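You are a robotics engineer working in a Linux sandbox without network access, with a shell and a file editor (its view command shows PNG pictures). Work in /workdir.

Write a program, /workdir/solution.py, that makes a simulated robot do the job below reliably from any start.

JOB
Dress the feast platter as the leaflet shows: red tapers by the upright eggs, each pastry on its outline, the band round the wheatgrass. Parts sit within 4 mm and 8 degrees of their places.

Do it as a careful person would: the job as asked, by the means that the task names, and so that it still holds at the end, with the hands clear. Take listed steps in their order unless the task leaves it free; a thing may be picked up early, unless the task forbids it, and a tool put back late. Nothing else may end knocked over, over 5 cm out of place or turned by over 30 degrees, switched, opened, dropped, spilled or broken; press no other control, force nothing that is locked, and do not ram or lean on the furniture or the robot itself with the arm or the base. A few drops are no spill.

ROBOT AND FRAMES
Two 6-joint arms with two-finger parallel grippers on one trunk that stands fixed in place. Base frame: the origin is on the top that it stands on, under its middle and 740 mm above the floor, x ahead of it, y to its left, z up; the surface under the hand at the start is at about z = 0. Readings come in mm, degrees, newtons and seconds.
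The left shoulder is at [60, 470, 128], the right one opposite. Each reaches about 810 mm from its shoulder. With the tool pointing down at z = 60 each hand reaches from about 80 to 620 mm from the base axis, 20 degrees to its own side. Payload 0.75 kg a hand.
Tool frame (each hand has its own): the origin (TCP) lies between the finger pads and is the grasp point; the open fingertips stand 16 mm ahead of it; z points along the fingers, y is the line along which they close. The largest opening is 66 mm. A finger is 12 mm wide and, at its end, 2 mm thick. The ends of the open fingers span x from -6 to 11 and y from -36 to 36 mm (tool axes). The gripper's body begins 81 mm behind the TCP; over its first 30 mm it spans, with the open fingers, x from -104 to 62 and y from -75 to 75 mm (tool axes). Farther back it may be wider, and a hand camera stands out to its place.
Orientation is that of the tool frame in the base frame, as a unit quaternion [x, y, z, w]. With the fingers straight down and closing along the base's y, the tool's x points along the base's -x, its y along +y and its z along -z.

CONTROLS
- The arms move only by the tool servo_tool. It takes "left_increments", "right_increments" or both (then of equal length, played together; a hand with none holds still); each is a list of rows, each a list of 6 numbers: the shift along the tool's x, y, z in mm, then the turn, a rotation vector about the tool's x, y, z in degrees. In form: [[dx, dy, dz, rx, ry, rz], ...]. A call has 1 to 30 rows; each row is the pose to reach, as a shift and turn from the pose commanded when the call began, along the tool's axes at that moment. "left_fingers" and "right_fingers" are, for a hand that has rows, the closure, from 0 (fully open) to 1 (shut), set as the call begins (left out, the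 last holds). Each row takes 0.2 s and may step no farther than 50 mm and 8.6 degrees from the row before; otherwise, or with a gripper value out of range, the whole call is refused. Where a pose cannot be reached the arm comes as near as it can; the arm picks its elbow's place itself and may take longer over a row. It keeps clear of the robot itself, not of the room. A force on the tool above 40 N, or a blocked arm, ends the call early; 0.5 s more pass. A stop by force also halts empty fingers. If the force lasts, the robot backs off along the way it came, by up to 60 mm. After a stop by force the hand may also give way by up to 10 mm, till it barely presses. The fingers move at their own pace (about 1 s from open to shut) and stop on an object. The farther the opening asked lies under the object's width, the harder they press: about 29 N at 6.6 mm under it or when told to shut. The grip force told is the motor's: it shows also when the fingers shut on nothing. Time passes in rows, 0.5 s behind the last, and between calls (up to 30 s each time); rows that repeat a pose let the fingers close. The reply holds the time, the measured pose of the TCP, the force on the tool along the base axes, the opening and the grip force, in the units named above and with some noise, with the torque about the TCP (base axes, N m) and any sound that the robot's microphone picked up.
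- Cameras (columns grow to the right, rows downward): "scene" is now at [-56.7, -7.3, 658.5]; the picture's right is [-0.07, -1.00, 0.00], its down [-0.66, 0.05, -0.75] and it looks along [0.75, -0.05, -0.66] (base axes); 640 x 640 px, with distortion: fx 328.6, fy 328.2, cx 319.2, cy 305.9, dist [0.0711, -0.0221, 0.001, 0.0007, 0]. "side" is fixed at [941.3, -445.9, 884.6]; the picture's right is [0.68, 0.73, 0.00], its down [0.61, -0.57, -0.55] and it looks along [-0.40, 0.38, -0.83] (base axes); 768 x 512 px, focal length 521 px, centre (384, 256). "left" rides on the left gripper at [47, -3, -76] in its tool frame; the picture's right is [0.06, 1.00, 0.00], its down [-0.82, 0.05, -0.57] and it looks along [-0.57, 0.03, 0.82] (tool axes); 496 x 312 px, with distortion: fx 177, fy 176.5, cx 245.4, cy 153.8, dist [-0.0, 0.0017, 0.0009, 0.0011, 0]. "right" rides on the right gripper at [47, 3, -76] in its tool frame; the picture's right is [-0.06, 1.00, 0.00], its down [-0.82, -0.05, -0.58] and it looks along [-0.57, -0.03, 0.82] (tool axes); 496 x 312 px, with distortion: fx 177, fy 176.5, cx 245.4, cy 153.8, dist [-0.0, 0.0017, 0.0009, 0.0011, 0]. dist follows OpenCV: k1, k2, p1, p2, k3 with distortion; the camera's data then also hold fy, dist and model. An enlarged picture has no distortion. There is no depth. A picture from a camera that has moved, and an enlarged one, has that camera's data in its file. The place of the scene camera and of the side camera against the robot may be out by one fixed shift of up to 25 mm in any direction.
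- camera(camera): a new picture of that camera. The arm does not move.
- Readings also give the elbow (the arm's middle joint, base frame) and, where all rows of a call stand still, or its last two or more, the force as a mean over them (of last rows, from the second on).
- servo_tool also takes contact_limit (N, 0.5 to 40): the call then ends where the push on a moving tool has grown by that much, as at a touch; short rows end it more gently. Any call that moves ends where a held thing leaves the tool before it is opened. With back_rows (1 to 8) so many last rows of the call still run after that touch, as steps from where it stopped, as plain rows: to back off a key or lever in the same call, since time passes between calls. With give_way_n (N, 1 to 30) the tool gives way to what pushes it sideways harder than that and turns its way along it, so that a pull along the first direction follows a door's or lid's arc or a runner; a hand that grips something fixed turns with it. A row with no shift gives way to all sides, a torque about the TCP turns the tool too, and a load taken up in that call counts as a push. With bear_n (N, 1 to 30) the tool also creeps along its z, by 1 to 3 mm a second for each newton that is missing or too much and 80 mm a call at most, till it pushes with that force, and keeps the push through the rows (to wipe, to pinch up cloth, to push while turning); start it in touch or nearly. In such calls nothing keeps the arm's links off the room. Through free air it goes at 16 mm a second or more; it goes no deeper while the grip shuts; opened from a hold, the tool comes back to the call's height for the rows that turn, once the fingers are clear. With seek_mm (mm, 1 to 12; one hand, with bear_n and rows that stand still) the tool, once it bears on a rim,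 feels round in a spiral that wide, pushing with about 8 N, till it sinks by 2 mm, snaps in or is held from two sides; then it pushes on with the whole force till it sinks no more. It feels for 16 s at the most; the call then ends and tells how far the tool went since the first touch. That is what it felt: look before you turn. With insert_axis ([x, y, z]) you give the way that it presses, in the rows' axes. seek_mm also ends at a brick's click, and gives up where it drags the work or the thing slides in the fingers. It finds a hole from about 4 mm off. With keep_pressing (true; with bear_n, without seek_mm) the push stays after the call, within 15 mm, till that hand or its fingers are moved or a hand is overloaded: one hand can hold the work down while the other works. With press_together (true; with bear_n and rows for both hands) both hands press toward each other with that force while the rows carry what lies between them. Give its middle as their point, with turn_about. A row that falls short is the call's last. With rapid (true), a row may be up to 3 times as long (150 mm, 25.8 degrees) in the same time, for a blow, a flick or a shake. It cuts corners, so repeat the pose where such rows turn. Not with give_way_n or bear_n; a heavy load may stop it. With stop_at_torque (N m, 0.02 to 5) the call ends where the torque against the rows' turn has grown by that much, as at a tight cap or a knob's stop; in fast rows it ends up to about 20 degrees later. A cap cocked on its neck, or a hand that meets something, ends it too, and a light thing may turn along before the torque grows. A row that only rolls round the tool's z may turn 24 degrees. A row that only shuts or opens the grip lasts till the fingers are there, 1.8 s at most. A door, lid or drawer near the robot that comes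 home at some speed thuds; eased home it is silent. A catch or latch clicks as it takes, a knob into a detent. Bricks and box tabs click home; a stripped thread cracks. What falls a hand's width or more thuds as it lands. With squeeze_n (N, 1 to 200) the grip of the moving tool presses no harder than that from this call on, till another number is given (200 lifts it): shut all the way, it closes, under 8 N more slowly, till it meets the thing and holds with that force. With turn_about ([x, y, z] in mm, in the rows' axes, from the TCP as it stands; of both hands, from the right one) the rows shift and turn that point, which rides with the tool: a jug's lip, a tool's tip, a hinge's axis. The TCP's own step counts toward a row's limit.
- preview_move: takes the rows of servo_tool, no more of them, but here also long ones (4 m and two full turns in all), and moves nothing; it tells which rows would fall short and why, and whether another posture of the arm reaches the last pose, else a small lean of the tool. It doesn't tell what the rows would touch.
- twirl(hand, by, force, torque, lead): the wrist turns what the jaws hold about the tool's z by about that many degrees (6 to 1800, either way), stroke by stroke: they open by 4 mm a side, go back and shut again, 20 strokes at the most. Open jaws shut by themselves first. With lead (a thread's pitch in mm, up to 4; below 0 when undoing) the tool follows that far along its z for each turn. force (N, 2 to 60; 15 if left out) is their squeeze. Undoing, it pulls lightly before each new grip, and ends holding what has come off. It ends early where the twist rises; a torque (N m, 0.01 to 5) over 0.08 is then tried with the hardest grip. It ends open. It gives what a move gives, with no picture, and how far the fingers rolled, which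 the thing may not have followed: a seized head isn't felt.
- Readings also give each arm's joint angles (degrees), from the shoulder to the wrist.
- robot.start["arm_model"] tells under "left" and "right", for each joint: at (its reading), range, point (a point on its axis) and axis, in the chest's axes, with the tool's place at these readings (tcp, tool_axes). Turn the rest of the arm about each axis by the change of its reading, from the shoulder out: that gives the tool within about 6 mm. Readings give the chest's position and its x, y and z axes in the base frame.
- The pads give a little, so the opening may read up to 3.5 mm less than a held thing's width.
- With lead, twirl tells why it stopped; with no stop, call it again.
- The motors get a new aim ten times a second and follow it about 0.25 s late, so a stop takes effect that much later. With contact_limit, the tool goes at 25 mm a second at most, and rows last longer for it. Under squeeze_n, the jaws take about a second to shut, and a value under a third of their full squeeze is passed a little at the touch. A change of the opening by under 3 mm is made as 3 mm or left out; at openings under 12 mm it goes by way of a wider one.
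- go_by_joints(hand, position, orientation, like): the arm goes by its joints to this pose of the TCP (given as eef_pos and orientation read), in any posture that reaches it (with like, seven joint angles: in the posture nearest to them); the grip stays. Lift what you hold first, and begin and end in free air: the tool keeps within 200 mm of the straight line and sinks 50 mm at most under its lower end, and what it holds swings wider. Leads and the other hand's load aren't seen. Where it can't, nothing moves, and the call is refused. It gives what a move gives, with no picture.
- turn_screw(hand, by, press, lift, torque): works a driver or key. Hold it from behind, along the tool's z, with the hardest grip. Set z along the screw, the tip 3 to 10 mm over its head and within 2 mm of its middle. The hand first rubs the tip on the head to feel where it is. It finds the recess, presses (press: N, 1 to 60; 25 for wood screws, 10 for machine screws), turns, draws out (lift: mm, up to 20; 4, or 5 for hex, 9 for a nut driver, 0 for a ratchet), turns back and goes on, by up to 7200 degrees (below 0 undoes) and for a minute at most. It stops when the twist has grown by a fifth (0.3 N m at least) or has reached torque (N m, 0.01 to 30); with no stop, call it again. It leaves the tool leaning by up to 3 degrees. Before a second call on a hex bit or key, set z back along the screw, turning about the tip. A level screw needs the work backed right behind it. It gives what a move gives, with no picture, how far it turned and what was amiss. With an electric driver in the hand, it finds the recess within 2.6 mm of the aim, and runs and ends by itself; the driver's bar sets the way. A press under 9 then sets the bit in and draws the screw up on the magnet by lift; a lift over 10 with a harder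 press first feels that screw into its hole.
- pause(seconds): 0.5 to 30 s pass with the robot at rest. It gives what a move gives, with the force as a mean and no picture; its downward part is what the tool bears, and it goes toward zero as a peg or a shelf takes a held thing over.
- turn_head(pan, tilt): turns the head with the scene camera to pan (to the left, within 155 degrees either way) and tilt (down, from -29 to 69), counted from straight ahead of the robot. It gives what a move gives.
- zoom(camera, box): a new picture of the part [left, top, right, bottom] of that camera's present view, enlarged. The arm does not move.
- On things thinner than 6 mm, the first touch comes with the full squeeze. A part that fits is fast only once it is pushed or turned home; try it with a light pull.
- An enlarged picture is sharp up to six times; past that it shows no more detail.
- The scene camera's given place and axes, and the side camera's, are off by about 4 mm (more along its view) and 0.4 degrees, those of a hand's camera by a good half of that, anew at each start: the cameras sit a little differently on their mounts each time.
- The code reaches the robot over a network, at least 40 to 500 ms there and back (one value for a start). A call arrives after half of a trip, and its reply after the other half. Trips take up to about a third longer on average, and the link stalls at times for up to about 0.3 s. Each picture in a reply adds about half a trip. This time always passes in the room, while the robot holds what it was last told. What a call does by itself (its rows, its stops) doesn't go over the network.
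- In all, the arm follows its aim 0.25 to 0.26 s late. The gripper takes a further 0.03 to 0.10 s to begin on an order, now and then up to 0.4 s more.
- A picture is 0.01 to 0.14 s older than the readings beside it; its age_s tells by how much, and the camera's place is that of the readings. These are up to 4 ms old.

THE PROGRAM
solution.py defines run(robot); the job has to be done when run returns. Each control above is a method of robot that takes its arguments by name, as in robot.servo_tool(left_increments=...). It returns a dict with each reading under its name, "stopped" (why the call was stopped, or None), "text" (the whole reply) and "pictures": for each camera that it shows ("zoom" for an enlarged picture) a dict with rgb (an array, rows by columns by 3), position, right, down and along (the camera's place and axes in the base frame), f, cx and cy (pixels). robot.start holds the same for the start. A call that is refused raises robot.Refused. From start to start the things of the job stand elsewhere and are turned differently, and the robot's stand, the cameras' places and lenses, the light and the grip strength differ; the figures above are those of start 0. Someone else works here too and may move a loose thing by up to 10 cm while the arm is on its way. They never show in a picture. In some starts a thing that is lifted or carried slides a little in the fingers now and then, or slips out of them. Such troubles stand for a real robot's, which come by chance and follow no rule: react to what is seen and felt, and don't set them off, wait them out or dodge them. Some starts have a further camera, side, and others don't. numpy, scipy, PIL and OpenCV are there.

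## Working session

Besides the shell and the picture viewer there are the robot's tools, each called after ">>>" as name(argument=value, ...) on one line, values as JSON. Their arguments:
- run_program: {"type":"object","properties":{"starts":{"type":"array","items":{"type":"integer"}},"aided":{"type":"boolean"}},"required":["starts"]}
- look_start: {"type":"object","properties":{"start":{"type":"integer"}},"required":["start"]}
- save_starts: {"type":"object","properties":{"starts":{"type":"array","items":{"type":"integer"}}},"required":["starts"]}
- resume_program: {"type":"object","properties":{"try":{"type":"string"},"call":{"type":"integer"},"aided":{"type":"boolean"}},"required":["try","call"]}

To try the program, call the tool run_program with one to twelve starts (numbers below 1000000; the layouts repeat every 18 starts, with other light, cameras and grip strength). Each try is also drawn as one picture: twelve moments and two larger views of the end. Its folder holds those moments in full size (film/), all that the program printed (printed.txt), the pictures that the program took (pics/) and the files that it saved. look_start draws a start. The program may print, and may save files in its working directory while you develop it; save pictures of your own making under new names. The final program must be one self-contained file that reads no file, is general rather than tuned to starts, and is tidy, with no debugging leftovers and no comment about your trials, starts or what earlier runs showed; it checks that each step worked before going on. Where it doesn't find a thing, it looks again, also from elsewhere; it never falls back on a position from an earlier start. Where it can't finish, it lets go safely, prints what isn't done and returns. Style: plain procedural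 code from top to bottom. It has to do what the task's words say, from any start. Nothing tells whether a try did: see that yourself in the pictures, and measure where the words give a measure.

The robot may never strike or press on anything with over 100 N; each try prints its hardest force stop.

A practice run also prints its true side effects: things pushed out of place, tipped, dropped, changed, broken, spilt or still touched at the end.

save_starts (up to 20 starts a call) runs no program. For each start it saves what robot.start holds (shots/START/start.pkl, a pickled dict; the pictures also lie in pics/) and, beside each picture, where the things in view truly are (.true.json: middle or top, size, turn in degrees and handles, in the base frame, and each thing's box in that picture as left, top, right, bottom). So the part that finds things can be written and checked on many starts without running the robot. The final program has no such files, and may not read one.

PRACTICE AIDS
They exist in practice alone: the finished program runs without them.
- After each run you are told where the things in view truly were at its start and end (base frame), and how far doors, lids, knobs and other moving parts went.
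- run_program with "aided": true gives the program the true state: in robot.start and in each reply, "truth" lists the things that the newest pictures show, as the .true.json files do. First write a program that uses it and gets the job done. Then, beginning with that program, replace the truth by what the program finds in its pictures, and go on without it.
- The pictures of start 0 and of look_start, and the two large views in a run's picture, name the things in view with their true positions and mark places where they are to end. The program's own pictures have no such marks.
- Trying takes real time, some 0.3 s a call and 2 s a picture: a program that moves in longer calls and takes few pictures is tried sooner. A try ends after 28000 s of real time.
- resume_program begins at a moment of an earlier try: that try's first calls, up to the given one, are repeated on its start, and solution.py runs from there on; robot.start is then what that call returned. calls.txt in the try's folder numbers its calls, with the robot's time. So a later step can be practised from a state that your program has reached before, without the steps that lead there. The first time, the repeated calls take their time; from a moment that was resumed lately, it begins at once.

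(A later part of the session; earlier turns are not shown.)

View /workdir/pics/side0_big.png

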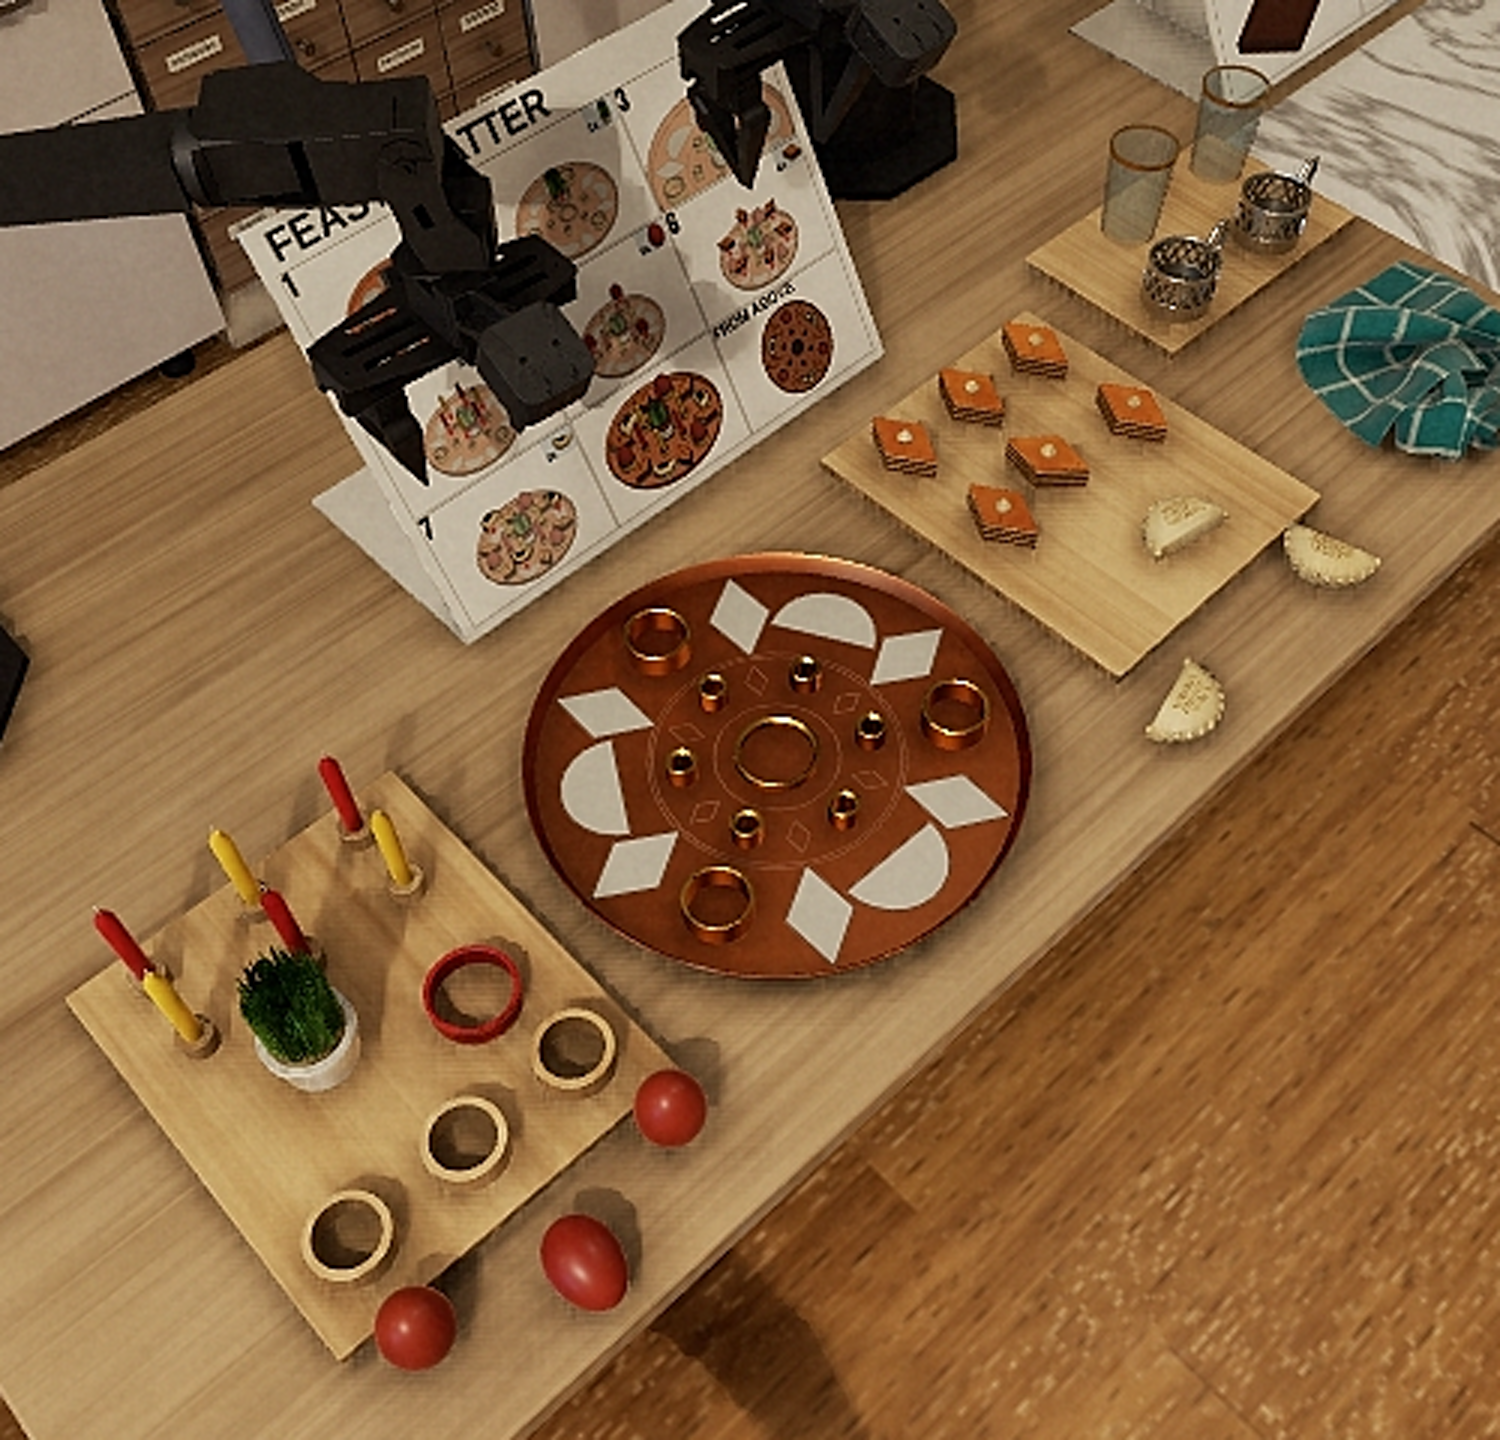

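View /workdir/pics/scenes0.png

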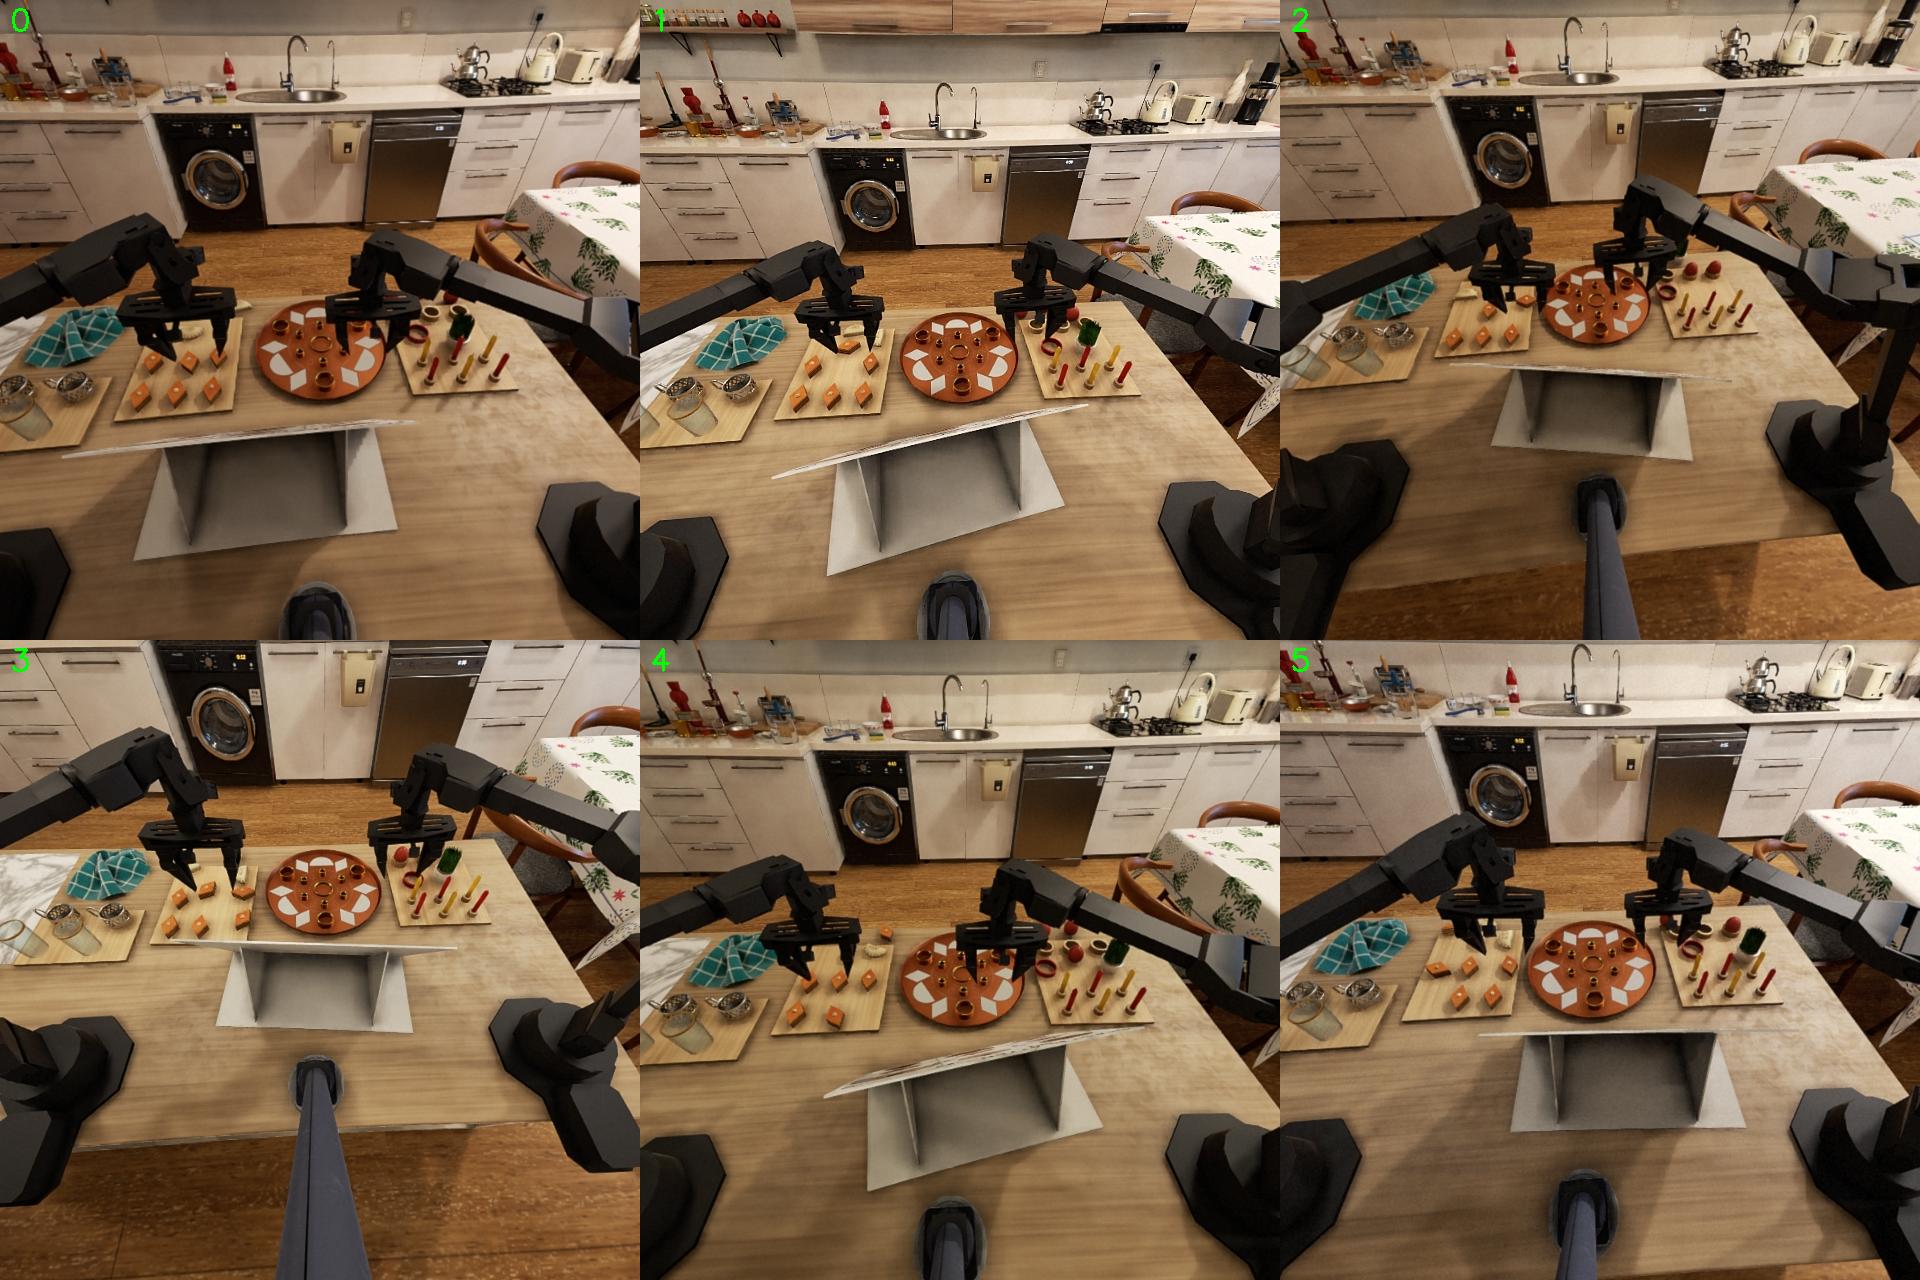

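```bash
cd /workdir; python3 -c "
import cv2, glob, os, json
import numpy as np
ims=[]
for s in range(18):
    im=cv2.imread(f'shots/{s}/pics/000_side.png')
    cv2.putText(im,str(s),(10,30),0,1,(0,255,0),2)
    ims.append(im)
for k in range(3):
    cv2.imwrite(f'pics/sides{k}.png',np.vstack([np.hstack(ims[6*k+2*j:6*k+2*j+2]) for j in range(3)]))
for s in range(18):
    seen={}
    for c in ['scene','side','left','right']:
        for t in json.load(open(f'shots/{s}/pics/000_{c}.true.json'))['things']:
            seen[(t['name'],tuple(t['centre']))]=t
    print('---',s, json.load(open(f'shots/{s}/pics/000_scene.json')))
    for k in sorted(seen):
        t=seen[k]; print('  ',t['name'],t['centre'],t['yaw'],t['tilt'],t['size'] if s<1 else '', {a:b for a,b in t.items() if a not in ('name','centre','yaw','tilt','size','box','foot_top_z')} or '')
"
```

```text
--- 0 {'position': [-56.7, -7.3, 658.5], 'right': [-0.0708, -0.9975, 0.0], 'down': [-0.6626, 0.047, -0.7475], 'along': [0.7456, -0.0529, -0.6643], 'f': 328.6, 'cx': 319.2, 'cy': 305.9, 'fy': 328.2, 'dist': [0.0711, -0.0221, 0.001, 0.0007, 0], 'model': 'radial', 'age_s': 0.098}
   copper feast platter [522.0, -47.0, 13.0] 89.0 0 [336.0, 336.0, 25.0] 
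   feast egg [664.0, -440.0, 27.0] 16.0 0 [42.0, 42.0, 53.0] 
   feast egg [665.0, -264.0, 27.0] -50.0 0 [42.0, 42.0, 53.0] 
   feast egg [697.0, -354.0, 19.0] -104.0 101 [42.0, 42.0, 53.0] 
   red band [529.0, -301.0, 19.0] 31.0 0 [57.0, 57.0, 18.0] 
   red taper [385.0, -435.0, 55.0] 90.0 0 [12.0, 12.0, 90.0] 
   red taper [385.0, -285.0, 55.0] 90.0 0 [12.0, 12.0, 90.0] 
   red taper [438.0, -360.0, 55.0] 90.0 0 [12.0, 12.0, 90.0] 
   saffron pakhlava [390.0, 355.0, 24.0] -179.0 0 [66.0, 40.0, 28.0] 
   saffron pakhlava [392.0, 280.0, 24.0] -179.0 0 [66.0, 40.0, 28.0] 
   saffron pakhlava [393.0, 205.0, 24.0] -179.0 0 [66.0, 40.0, 28.0] 
   saffron pakhlava [490.0, 207.0, 24.0] -179.0 0 [66.0, 40.0, 28.0] 
   wheatgrass pot [493.0, -388.0, 59.0] -92.0 0 [57.0, 57.0, 98.0] 
   yellow taper [385.0, -360.0, 55.0] 90.0 0 [12.0, 12.0, 90.0] 
   yellow taper [438.0, -435.0, 55.0] 90.0 0 [12.0, 12.0, 90.0] 
   yellow taper [438.0, -285.0, 55.0] 90.0 0 [12.0, 12.0, 90.0] 
--- 1 {'position': [-54.2, -6.7, 663.2], 'right': [-0.0633, -0.998, 0.0], 'down': [-0.6284, 0.0399, -0.7768], 'along': [0.7753, -0.0492, -0.6297], 'f': 299.1, 'cx': 319.2, 'cy': 305.9, 'fy': 298.7, 'dist': [0.0711, -0.0221, 0.001, 0.0007, 0], 'model': 'radial', 'age_s': 0.113}
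   copper feast platter [520.0, -40.0, 13.0] 90.0 0  
   feast egg [634.0, -404.0, 37.0] -102.0 0  
   feast egg [669.0, -252.0, 27.0] 141.0 0  
   feast egg [692.0, -333.0, 27.0] -103.0 0  
   red band [515.0, -305.0, 19.0] 90.0 0  
   red taper [385.0, -435.0, 55.0] 90.0 0  
   red taper [385.0, -285.0, 55.0] 90.0 0  
   red taper [438.0, -360.0, 55.0] 90.0 0  
   saffron pakhlava [386.0, 201.0, 24.0] 179.0 0  
   saffron pakhlava [387.0, 276.0, 24.0] 179.0 0  
   saffron pakhlava [388.0, 351.0, 24.0] 179.0 0  
   saffron pakhlava [483.0, 200.0, 24.0] 179.0 0  
   wheatgrass pot [507.0, -395.0, 59.0] -149.0 0  
   yellow taper [385.0, -360.0, 55.0] 90.0 0  
   yellow taper [438.0, -435.0, 55.0] 90.0 0  
   yellow taper [438.0, -285.0, 55.0] 90.0 0  
--- 2 {'position': [-64.1, -8.2, 647.3], 'right': [-0.0863, -0.9963, 0.0], 'down': [-0.7408, 0.0642, -0.6686], 'along': [0.6661, -0.0577, -0.7436], 'f': 273.9, 'cx': 319.2, 'cy': 305.9, 'fy': 273.6, 'dist': [0.0711, -0.0221, 0.001, 0.0007, 0], 'model': 'radial', 'age_s': 0.11}
   copper feast platter [520.0, -40.0, 13.0] 90.0 0  
   feast egg [600.0, -438.0, 39.0] 90.0 0  
   feast egg [600.0, -360.0, 39.0] 90.0 0  
   feast egg [709.0, -260.0, 19.0] 87.0 101  
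   red band [522.0, -264.0, 19.0] -67.0 0  
   red taper [385.0, -435.0, 55.0] 90.0 0  
   red taper [385.0, -285.0, 55.0] 90.0 0  
   red taper [438.0, -360.0, 55.0] 90.0 0  
   saffron pakhlava [400.0, 205.0, 24.0] 180.0 0  
   saffron pakhlava [400.0, 280.0, 24.0] 180.0 0  
   saffron pakhlava [400.0, 355.0, 24.0] 180.0 0  
   saffron pakhlava [523.0, 175.0, 24.0] -90.0 0  
   wheatgrass pot [693.0, -345.0, 49.0] -51.0 0  
   yellow taper [385.0, -360.0, 55.0] 90.0 0  
   yellow taper [438.0, -435.0, 55.0] 90.0 0  
   yellow taper [438.0, -285.0, 55.0] 90.0 0  
--- 3 {'position': [-74.6, -4.0, 634.4], 'right': [-0.0476, -0.9989, 0.0], 'down': [-0.8299, 0.0395, -0.5565], 'along': [0.5559, -0.0265, -0.8308], 'f': 290.9, 'cx': 319.2, 'cy': 305.9, 'fy': 290.6, 'dist': [0.0711, -0.0221, 0.001, 0.0007, 0], 'model': 'radial', 'age_s': 0.055}
   copper feast platter [522.0, -41.0, 13.0] 90.0 0  
   feast egg [620.0, -360.0, 39.0] 90.0 0  
   feast egg [621.0, -282.0, 39.0] 90.0 0  
   feast egg [686.0, -414.0, 27.0] -1.0 0  
   red band [536.0, -304.0, 19.0] 90.0 0  
   red taper [405.0, -433.0, 55.0] 90.0 0  
   red taper [406.0, -283.0, 55.0] 90.0 0  
   red taper [458.0, -358.0, 55.0] 90.0 0  
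   saffron pakhlava [386.0, 283.0, 24.0] 178.0 0  
   saffron pakhlava [389.0, 358.0, 24.0] 178.0 0  
   saffron pakhlava [406.0, 176.0, 24.0] -29.0 0  
   saffron pakhlava [502.0, 185.0, 24.0] 92.0 0  
   wheatgrass pot [545.0, -390.0, 59.0] 134.0 0  
   yellow taper [405.0, -358.0, 55.0] 90.0 0  
   yellow taper [458.0, -433.0, 55.0] 90.0 0  
   yellow taper [459.0, -283.0, 55.0] 90.0 0  
--- 4 {'position': [-58.0, -4.1, 656.1], 'right': [-0.0404, -0.9992, 0.0], 'down': [-0.6809, 0.0275, -0.7319], 'along': [0.7313, -0.0296, -0.6814], 'f': 310.3, 'cx': 319.2, 'cy': 305.9, 'fy': 309.9, 'dist': [0.0711, -0.0221, 0.001, 0.0007, 0], 'model': 'radial', 'age_s': 0.02}
   copper feast platter [520.0, -40.0, 13.0] 90.0 0  
   feast egg [556.0, -354.0, 37.0] -93.0 1  
   feast egg [674.0, -296.0, 27.0] 137.0 0  
   feast egg [683.0, -382.0, 27.0] -21.0 0  
   red band [523.0, -267.0, 19.0] -53.0 0  
   red taper [385.0, -435.0, 55.0] 90.0 0  
   red taper [385.0, -285.0, 55.0] 90.0 0  
   red taper [438.0, -360.0, 55.0] 90.0 0  
   saffron pakhlava [386.0, 262.0, 24.0] 29.0 0  
   saffron pakhlava [400.0, 355.0, 24.0] 180.0 0  
   saffron pakhlava [497.0, 205.0, 24.0] 180.0 0  
   saffron pakhlava [694.0, 187.0, 14.0] -155.0 0  
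   wheatgrass pot [523.0, -438.0, 59.0] -168.0 0  
   yellow taper [385.0, -360.0, 55.0] 90.0 0  
   yellow taper [438.0, -435.0, 55.0] 90.0 0  
   yellow taper [438.0, -285.0, 55.0] 90.0 0  
--- 5 {'position': [-60.3, -6.2, 652.7], 'right': [-0.0625, -0.998, 0.0], 'down': [-0.7045, 0.0441, -0.7083], 'along': [0.7069, -0.0443, -0.7059], 'f': 317.6, 'cx': 319.2, 'cy': 305.9, 'fy': 317.2, 'dist': [0.0711, -0.0221, 0.001, 0.0007, 0], 'model': 'radial', 'age_s': 0.049}
   copper feast platter [501.0, -34.0, 13.0] 90.0 0  
   feast egg [600.0, -438.0, 39.0] 90.0 0  
   feast egg [642.0, -259.0, 37.0] 127.0 0  
   feast egg [712.0, -367.0, 19.0] 94.0 101  
   red band [530.0, -309.0, 19.0] -33.0 0  
   red taper [385.0, -435.0, 55.0] 90.0 0  
   red taper [385.0, -285.0, 55.0] 90.0 0  
   red taper [438.0, -360.0, 55.0] 90.0 0  
   saffron pakhlava [400.0, 205.0, 24.0] 180.0 0  
   saffron pakhlava [400.0, 280.0, 24.0] 180.0 0  
   saffron pakhlava [491.0, 356.0, 24.0] -104.0 0  
   saffron pakhlava [494.0, 180.0, 24.0] -163.0 0  
   wheatgrass pot [500.0, -441.0, 59.0] 25.0 0  
   yellow taper [385.0, -360.0, 55.0] 90.0 0  
   yellow taper [438.0, -435.0, 55.0] 90.0 0  
   yellow taper [438.0, -285.0, 55.0] 90.0 0  
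--- 6 {'position': [-58.5, -8.3, 655.6], 'right': [-0.0819, -0.9966, 0.0], 'down': [-0.6821, 0.0561, -0.7291], 'along': [0.7266, -0.0597, -0.6844], 'f': 289.7, 'cx': 319.2, 'cy': 305.9, 'fy': 289.4, 'dist': [0.0711, -0.0221, 0.001, 0.0007, 0], 'model': 'radial', 'age_s': 0.027}
   copper feast platter [520.0, -40.0, 13.0] 90.0 0  
   feast egg [600.0, -360.0, 39.0] 90.0 0  
   feast egg [693.0, -326.0, 27.0] 56.0 0  
   feast egg [696.0, -427.0, 27.0] 162.0 0  
   red band [528.0, -272.0, 19.0] 20.0 0  
   red taper [385.0, -435.0, 55.0] 90.0 0  
   red taper [385.0, -285.0, 55.0] 90.0 0  
   red taper [438.0, -360.0, 55.0] 90.0 0  
   saffron pakhlava [400.0, 280.0, 24.0] -180.0 0  
   saffron pakhlava [400.0, 355.0, 24.0] -180.0 0  
   saffron pakhlava [406.0, 174.0, 24.0] -29.0 0  
   saffron pakhlava [556.0, 178.0, 24.0] -150.0 0  
   wheatgrass pot [505.0, -374.0, 59.0] -168.0 0  
   yellow taper [385.0, -360.0, 55.0] 90.0 0  
   yellow taper [438.0, -435.0, 55.0] 90.0 0  
   yellow taper [438.0, -285.0, 55.0] 90.0 0  
--- 7 {'position': [-66.6, 0.5, 643.4], 'right': [0.0047, -1.0, 0.0], 'down': [-0.7704, -0.0036, -0.6376], 'along': [0.6376, 0.003, -0.7704], 'f': 274.0, 'cx': 319.2, 'cy': 305.9, 'fy': 273.6, 'dist': [0.0711, -0.0221, 0.001, 0.0007, 0], 'model': 'radial', 'age_s': 0.044}
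   copper feast platter [475.0, 15.0, 13.0] 93.0 0  
   feast egg [550.0, -310.0, 40.0] 90.0 0  
   feast egg [636.0, -354.0, 27.0] -178.0 0  
   feast egg [645.0, -211.0, 19.0] 53.0 101  
   red band [451.0, -227.0, 19.0] -61.0 0  
   red taper [335.0, -385.0, 55.0] 90.0 0  
   red taper [335.0, -235.0, 55.0] 90.0 0  
   red taper [388.0, -310.0, 55.0] 90.0 0  
   saffron pakhlava [341.0, 243.0, 24.0] -7.0 0  
   saffron pakhlava [367.0, 413.0, 24.0] -70.0 0  
   saffron pakhlava [405.0, 323.0, 24.0] 162.0 0  
   saffron pakhlava [447.0, 255.0, 24.0] 180.0 0  
   wheatgrass pot [465.0, -365.0, 59.0] 90.0 0  
   yellow taper [335.0, -310.0, 55.0] 90.0 0  
   yellow taper [388.0, -385.0, 55.0] 90.0 0  
   yellow taper [388.0, -235.0, 55.0] 90.0 0  
--- 8 {'position': [-67.2, -6.8, 643.1], 'right': [-0.0734, -0.9973, 0.0], 'down': [-0.7703, 0.0567, -0.6352], 'along': [0.6334, -0.0466, -0.7724], 'f': 323.4, 'cx': 319.2, 'cy': 305.9, 'fy': 323.0, 'dist': [0.0711, -0.0221, 0.001, 0.0007, 0], 'model': 'radial', 'age_s': 0.112}
   copper feast platter [520.0, -40.0, 13.0] 90.0 0  
   feast egg [564.0, -413.0, 37.0] 82.0 0  
   feast egg [664.0, -386.0, 27.0] -27.0 0  
   feast egg [668.0, -253.0, 27.0] -116.0 0  
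   red band [529.0, -293.0, 19.0] 126.0 0  
   red taper [385.0, -435.0, 55.0] 90.0 0  
   red taper [385.0, -285.0, 55.0] 90.0 0  
   red taper [438.0, -360.0, 55.0] 90.0 0  
   saffron pakhlava [385.0, 194.0, 24.0] 116.0 0  
   saffron pakhlava [389.0, 365.0, 24.0] 180.0 0  
   saffron pakhlava [401.0, 285.0, 24.0] -25.0 0  
   saffron pakhlava [473.0, 198.0, 24.0] 75.0 0  
   wheatgrass pot [494.0, -447.0, 59.0] 72.0 0  
   yellow taper [385.0, -360.0, 55.0] 90.0 0  
   yellow taper [438.0, -435.0, 55.0] 90.0 0  
   yellow taper [438.0, -285.0, 55.0] 90.0 0  
--- 9 {'position': [-61.8, -11.5, 650.9], 'right': [-0.1163, -0.9932, 0.0], 'down': [-0.7135, 0.0835, -0.6957], 'along': [0.691, -0.0809, -0.7183], 'f': 286.1, 'cx': 319.2, 'cy': 305.9, 'fy': 285.7, 'dist': [0.0711, -0.0221, 0.001, 0.0007, 0], 'model': 'radial', 'age_s': 0.05}
   copper feast platter [508.0, -43.0, 13.0] 90.0 0  
   feast egg [600.0, -438.0, 39.0] 90.0 0  
   feast egg [680.0, -391.0, 27.0] -179.0 0  
   feast egg [706.0, -313.0, 19.0] -130.0 101  
   red band [545.0, -270.0, 19.0] -74.0 0  
   red taper [385.0, -435.0, 55.0] 90.0 0  
   red taper [385.0, -285.0, 55.0] 90.0 0  
   red taper [438.0, -360.0, 55.0] 90.0 0  
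   saffron pakhlava [400.0, 280.0, 24.0] 180.0 0  
   saffron pakhlava [414.0, 217.0, 24.0] 169.0 0  
   saffron pakhlava [497.0, 205.0, 24.0] 180.0 0  
   saffron pakhlava [653.0, 178.0, 21.0] 84.0 27  
   wheatgrass pot [507.0, -386.0, 59.0] 4.0 0  
   yellow taper [385.0, -360.0, 55.0] 90.0 0  
   yellow taper [438.0, -435.0, 55.0] 90.0 0  
   yellow taper [438.0, -285.0, 55.0] 90.0 0  
--- 10 {'position': [-71.6, -8.4, 637.9], 'right': [-0.0937, -0.9956, 0.0], 'down': [-0.8036, 0.0756, -0.5904], 'along': [0.5878, -0.0553, -0.8071], 'f': 323.9, 'cx': 319.2, 'cy': 305.9, 'fy': 323.5, 'dist': [0.0711, -0.0221, 0.001, 0.0007, 0], 'model': 'radial', 'age_s': 0.021}
   copper feast platter [499.0, -35.0, 13.0] 90.0 0  
   feast egg [600.0, -360.0, 39.0] 90.0 0  
   feast egg [600.0, -282.0, 39.0] 90.0 0  
   feast egg [688.0, -388.0, 27.0] 177.0 0  
   red band [515.0, -305.0, 19.0] 90.0 0  
   red taper [385.0, -435.0, 55.0] 90.0 0  
   red taper [385.0, -285.0, 55.0] 90.0 0  
   red taper [438.0, -360.0, 55.0] 90.0 0  
   saffron pakhlava [417.0, 202.0, 24.0] 33.0 0  
   saffron pakhlava [424.0, 348.0, 24.0] -177.0 0  
   saffron pakhlava [428.0, 273.0, 24.0] -177.0 0  
   saffron pakhlava [528.0, 203.0, 24.0] -177.0 0  
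   wheatgrass pot [498.0, -441.0, 59.0] 138.0 0  
   yellow taper [385.0, -360.0, 55.0] 90.0 0  
   yellow taper [438.0, -435.0, 55.0] 90.0 0  
   yellow taper [438.0, -285.0, 55.0] 90.0 0  
--- 11 {'position': [-56.9, 1.3, 657.9], 'right': [0.0116, -0.9999, 0.0], 'down': [-0.6684, -0.0078, -0.7438], 'along': [0.7437, 0.0087, -0.6685], 'f': 291.2, 'cx': 319.2, 'cy': 305.9, 'fy': 290.8, 'dist': [0.0711, -0.0221, 0.001, 0.0007, 0], 'model': 'radial', 'age_s': 0.119}
   copper feast platter [530.0, 14.0, 13.0] -89.0 0  
   feast egg [600.0, -388.0, 40.0] 90.0 0  
   feast egg [684.0, -307.0, 19.0] -70.0 101  
   feast egg [712.0, -219.0, 19.0] 50.0 101  
   red band [497.0, -215.0, 19.0] -32.0 0  
   red taper [385.0, -385.0, 55.0] 90.0 0  
   red taper [385.0, -235.0, 55.0] 90.0 0  
   red taper [438.0, -310.0, 55.0] 90.0 0  
   saffron pakhlava [400.0, 255.0, 24.0] 180.0 0  
   saffron pakhlava [400.0, 330.0, 24.0] 180.0 0  
   saffron pakhlava [400.0, 405.0, 24.0] 180.0 0  
   saffron pakhlava [505.0, 281.0, 24.0] 88.0 0  
   wheatgrass pot [677.0, -384.0, 49.0] 172.0 0  
   yellow taper [385.0, -310.0, 55.0] 90.0 0  
   yellow taper [438.0, -385.0, 55.0] 90.0 0  
   yellow taper [438.0, -235.0, 55.0] 90.0 0  
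--- 12 {'position': [-60.9, -10.6, 652.3], 'right': [-0.1068, -0.9943, 0.0], 'down': [-0.7045, 0.0757, -0.7056], 'along': [0.7016, -0.0754, -0.7086], 'f': 259.3, 'cx': 319.2, 'cy': 305.9, 'fy': 259.0, 'dist': [0.0711, -0.0221, 0.001, 0.0007, 0], 'model': 'radial', 'age_s': 0.021}
   copper feast platter [539.0, -42.0, 13.0] 89.0 0  
   feast egg [600.0, -438.0, 39.0] 90.0 0  
   feast egg [676.0, -328.0, 27.0] -145.0 0  
   feast egg [706.0, -403.0, 19.0] -88.0 101  
   red band [523.0, -271.0, 19.0] 23.0 0  
   red taper [385.0, -435.0, 55.0] 90.0 0  
   red taper [385.0, -285.0, 55.0] 90.0 0  
   red taper [438.0, -360.0, 55.0] 90.0 0  
   saffron pakhlava [387.0, 287.0, 24.0] 178.0 0  
   saffron pakhlava [389.0, 362.0, 24.0] 178.0 0  
   saffron pakhlava [407.0, 189.0, 24.0] -94.0 0  
   saffron pakhlava [481.0, 209.0, 24.0] 178.0 0  
   wheatgrass pot [501.0, -433.0, 59.0] -149.0 0  
   yellow taper [385.0, -360.0, 55.0] 90.0 0  
   yellow taper [438.0, -435.0, 55.0] 90.0 0  
   yellow taper [438.0, -285.0, 55.0] 90.0 0  
--- 13 {'position': [-68.7, -4.1, 640.9], 'right': [-0.0457, -0.999, 0.0], 'down': [-0.7861, 0.036, -0.617], 'along': [0.6164, -0.0282, -0.7869], 'f': 296.1, 'cx': 319.2, 'cy': 305.9, 'fy': 295.8, 'dist': [0.0711, -0.0221, 0.001, 0.0007, 0], 'model': 'radial', 'age_s': 0.029}
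   copper feast platter [546.0, -31.0, 13.0] 89.0 0  
   feast egg [667.0, -260.0, 27.0] -49.0 0  
   feast egg [682.0, -421.0, 27.0] -99.0 0  
   feast egg [692.0, -345.0, 27.0] 4.0 0  
   red band [515.0, -305.0, 19.0] 90.0 0  
   red taper [385.0, -435.0, 55.0] 90.0 0  
   red taper [385.0, -285.0, 55.0] 90.0 0  
   red taper [438.0, -360.0, 55.0] 90.0 0  
   saffron pakhlava [385.0, 351.0, 24.0] -179.0 0  
   saffron pakhlava [386.0, 276.0, 24.0] -179.0 0  
   saffron pakhlava [387.0, 201.0, 24.0] -179.0 0  
   saffron pakhlava [487.0, 237.0, 24.0] -96.0 0  
   wheatgrass pot [490.0, -446.0, 59.0] 9.0 0  
   yellow taper [385.0, -360.0, 55.0] 90.0 0  
   yellow taper [438.0, -435.0, 55.0] 90.0 0  
   yellow taper [438.0, -285.0, 55.0] 90.0 0  
--- 14 {'position': [-72.8, -5.1, 636.4], 'right': [-0.059, -0.9983, 0.0], 'down': [-0.8164, 0.0483, -0.5754], 'along': [0.5744, -0.034, -0.8179], 'f': 329.3, 'cx': 319.2, 'cy': 305.9, 'fy': 328.9, 'dist': [0.0711, -0.0221, 0.001, 0.0007, 0], 'model': 'radial', 'age_s': 0.035}
   copper feast platter [520.0, -40.0, 13.0] 90.0 0  
   feast egg [600.0, -438.0, 39.0] 90.0 0  
   feast egg [600.0, -360.0, 39.0] 90.0 0  
   feast egg [600.0, -282.0, 39.0] 90.0 0  
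   red band [515.0, -264.0, 19.0] -161.0 0  
   red taper [385.0, -435.0, 55.0] 90.0 0  
   red taper [385.0, -285.0, 55.0] 90.0 0  
   red taper [438.0, -360.0, 55.0] 90.0 0  
   saffron pakhlava [400.0, 205.0, 24.0] 180.0 0  
   saffron pakhlava [400.0, 280.0, 24.0] 180.0 0  
   saffron pakhlava [400.0, 355.0, 24.0] 180.0 0  
   saffron pakhlava [497.0, 205.0, 24.0] 180.0 0  
   wheatgrass pot [678.0, -274.0, 49.0] -79.0 0  
   yellow taper [385.0, -360.0, 55.0] 90.0 0  
   yellow taper [438.0, -435.0, 55.0] 90.0 0  
   yellow taper [438.0, -285.0, 55.0] 90.0 0  
--- 15 {'position': [-71.3, -4.1, 637.9], 'right': [-0.046, -0.9989, 0.0], 'down': [-0.8065, 0.0371, -0.59], 'along': [0.5894, -0.0271, -0.8074], 'f': 259.6, 'cx': 319.2, 'cy': 305.9, 'fy': 259.3, 'dist': [0.0711, -0.0221, 0.001, 0.0007, 0], 'model': 'radial', 'age_s': 0.082}
   copper feast platter [504.0, -37.0, 13.0] 91.0 0  
   feast egg [600.0, -360.0, 39.0] 90.0 0  
   feast egg [666.0, -299.0, 27.0] 68.0 0  
   feast egg [689.0, -391.0, 27.0] -164.0 0  
   red band [497.0, -266.0, 19.0] 115.0 0  
   red taper [385.0, -435.0, 55.0] 90.0 0  
   red taper [385.0, -285.0, 55.0] 90.0 0  
   red taper [438.0, -360.0, 55.0] 90.0 0  
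   saffron pakhlava [400.0, 280.0, 24.0] 180.0 0  
   saffron pakhlava [400.0, 355.0, 24.0] 180.0 0  
   saffron pakhlava [517.0, 192.0, 24.0] -167.0 0  
   saffron pakhlava [694.0, 188.0, 14.0] 78.0 0  
   wheatgrass pot [512.0, -385.0, 59.0] 118.0 0  
   yellow taper [385.0, -360.0, 55.0] 90.0 0  
   yellow taper [438.0, -435.0, 55.0] 90.0 0  
   yellow taper [438.0, -285.0, 55.0] 90.0 0  
--- 16 {'position': [-54.4, -1.5, 662.5], 'right': [-0.0137, -0.9999, 0.0], 'down': [-0.6349, 0.0087, -0.7725], 'along': [0.7724, -0.0106, -0.635], 'f': 266.9, 'cx': 319.2, 'cy': 305.9, 'fy': 266.6, 'dist': [0.0711, -0.0221, 0.001, 0.0007, 0], 'model': 'radial', 'age_s': 0.039}
   copper feast platter [520.0, -40.0, 13.0] 90.0 0  
   feast egg [600.0, -360.0, 39.0] 90.0 0  
   feast egg [683.0, -311.0, 27.0] 101.0 0  
   feast egg [686.0, -393.0, 27.0] 169.0 0  
   red band [492.0, -338.0, 19.0] -171.0 0  
   red taper [385.0, -435.0, 55.0] 90.0 0  
   red taper [385.0, -285.0, 55.0] 90.0 0  
   red taper [438.0, -360.0, 55.0] 90.0 0  
   saffron pakhlava [400.0, 205.0, 24.0] 180.0 0  
   saffron pakhlava [400.0, 280.0, 24.0] 180.0 0  
   saffron pakhlava [400.0, 355.0, 24.0] 180.0 0  
   saffron pakhlava [694.0, 282.0, 14.0] -92.0 0  
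   wheatgrass pot [546.0, -441.0, 59.0] -76.0 0  
   yellow taper [385.0, -360.0, 55.0] 90.0 0  
   yellow taper [438.0, -435.0, 55.0] 90.0 0  
   yellow taper [438.0, -285.0, 55.0] 90.0 0  
--- 17 {'position': [-75.3, -8.7, 634.1], 'right': [-0.1019, -0.9948, 0.0], 'down': [-0.8282, 0.0848, -0.554], 'along': [0.5511, -0.0564, -0.8325], 'f': 272.6, 'cx': 319.2, 'cy': 305.9, 'fy': 272.3, 'dist': [0.0711, -0.0221, 0.001, 0.0007, 0], 'model': 'radial', 'age_s': 0.045}
   copper feast platter [525.0, -43.0, 13.0] 93.0 0  
   feast egg [667.0, -268.0, 27.0] -16.0 0  
   feast egg [680.0, -356.0, 27.0] -62.0 0  
   feast egg [697.0, -434.0, 27.0] 110.0 0  
   red band [515.0, -305.0, 19.0] 90.0 0  
   red taper [385.0, -435.0, 55.0] 90.0 0  
   red taper [385.0, -285.0, 55.0] 90.0 0  
   red taper [438.0, -360.0, 55.0] 90.0 0  
   saffron pakhlava [400.0, 280.0, 24.0] 180.0 0  
   saffron pakhlava [417.0, 192.0, 24.0] -96.0 0  
   saffron pakhlava [497.0, 205.0, 24.0] 180.0 0  
   saffron pakhlava [581.0, 364.0, 24.0] 153.0 0  
   wheatgrass pot [515.0, -415.0, 59.0] 90.0 0  
   yellow taper [385.0, -360.0, 55.0] 90.0 0  
   yellow taper [438.0, -435.0, 55.0] 90.0 0  
   yellow taper [438.0, -285.0, 55.0] 90.0 0  
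```

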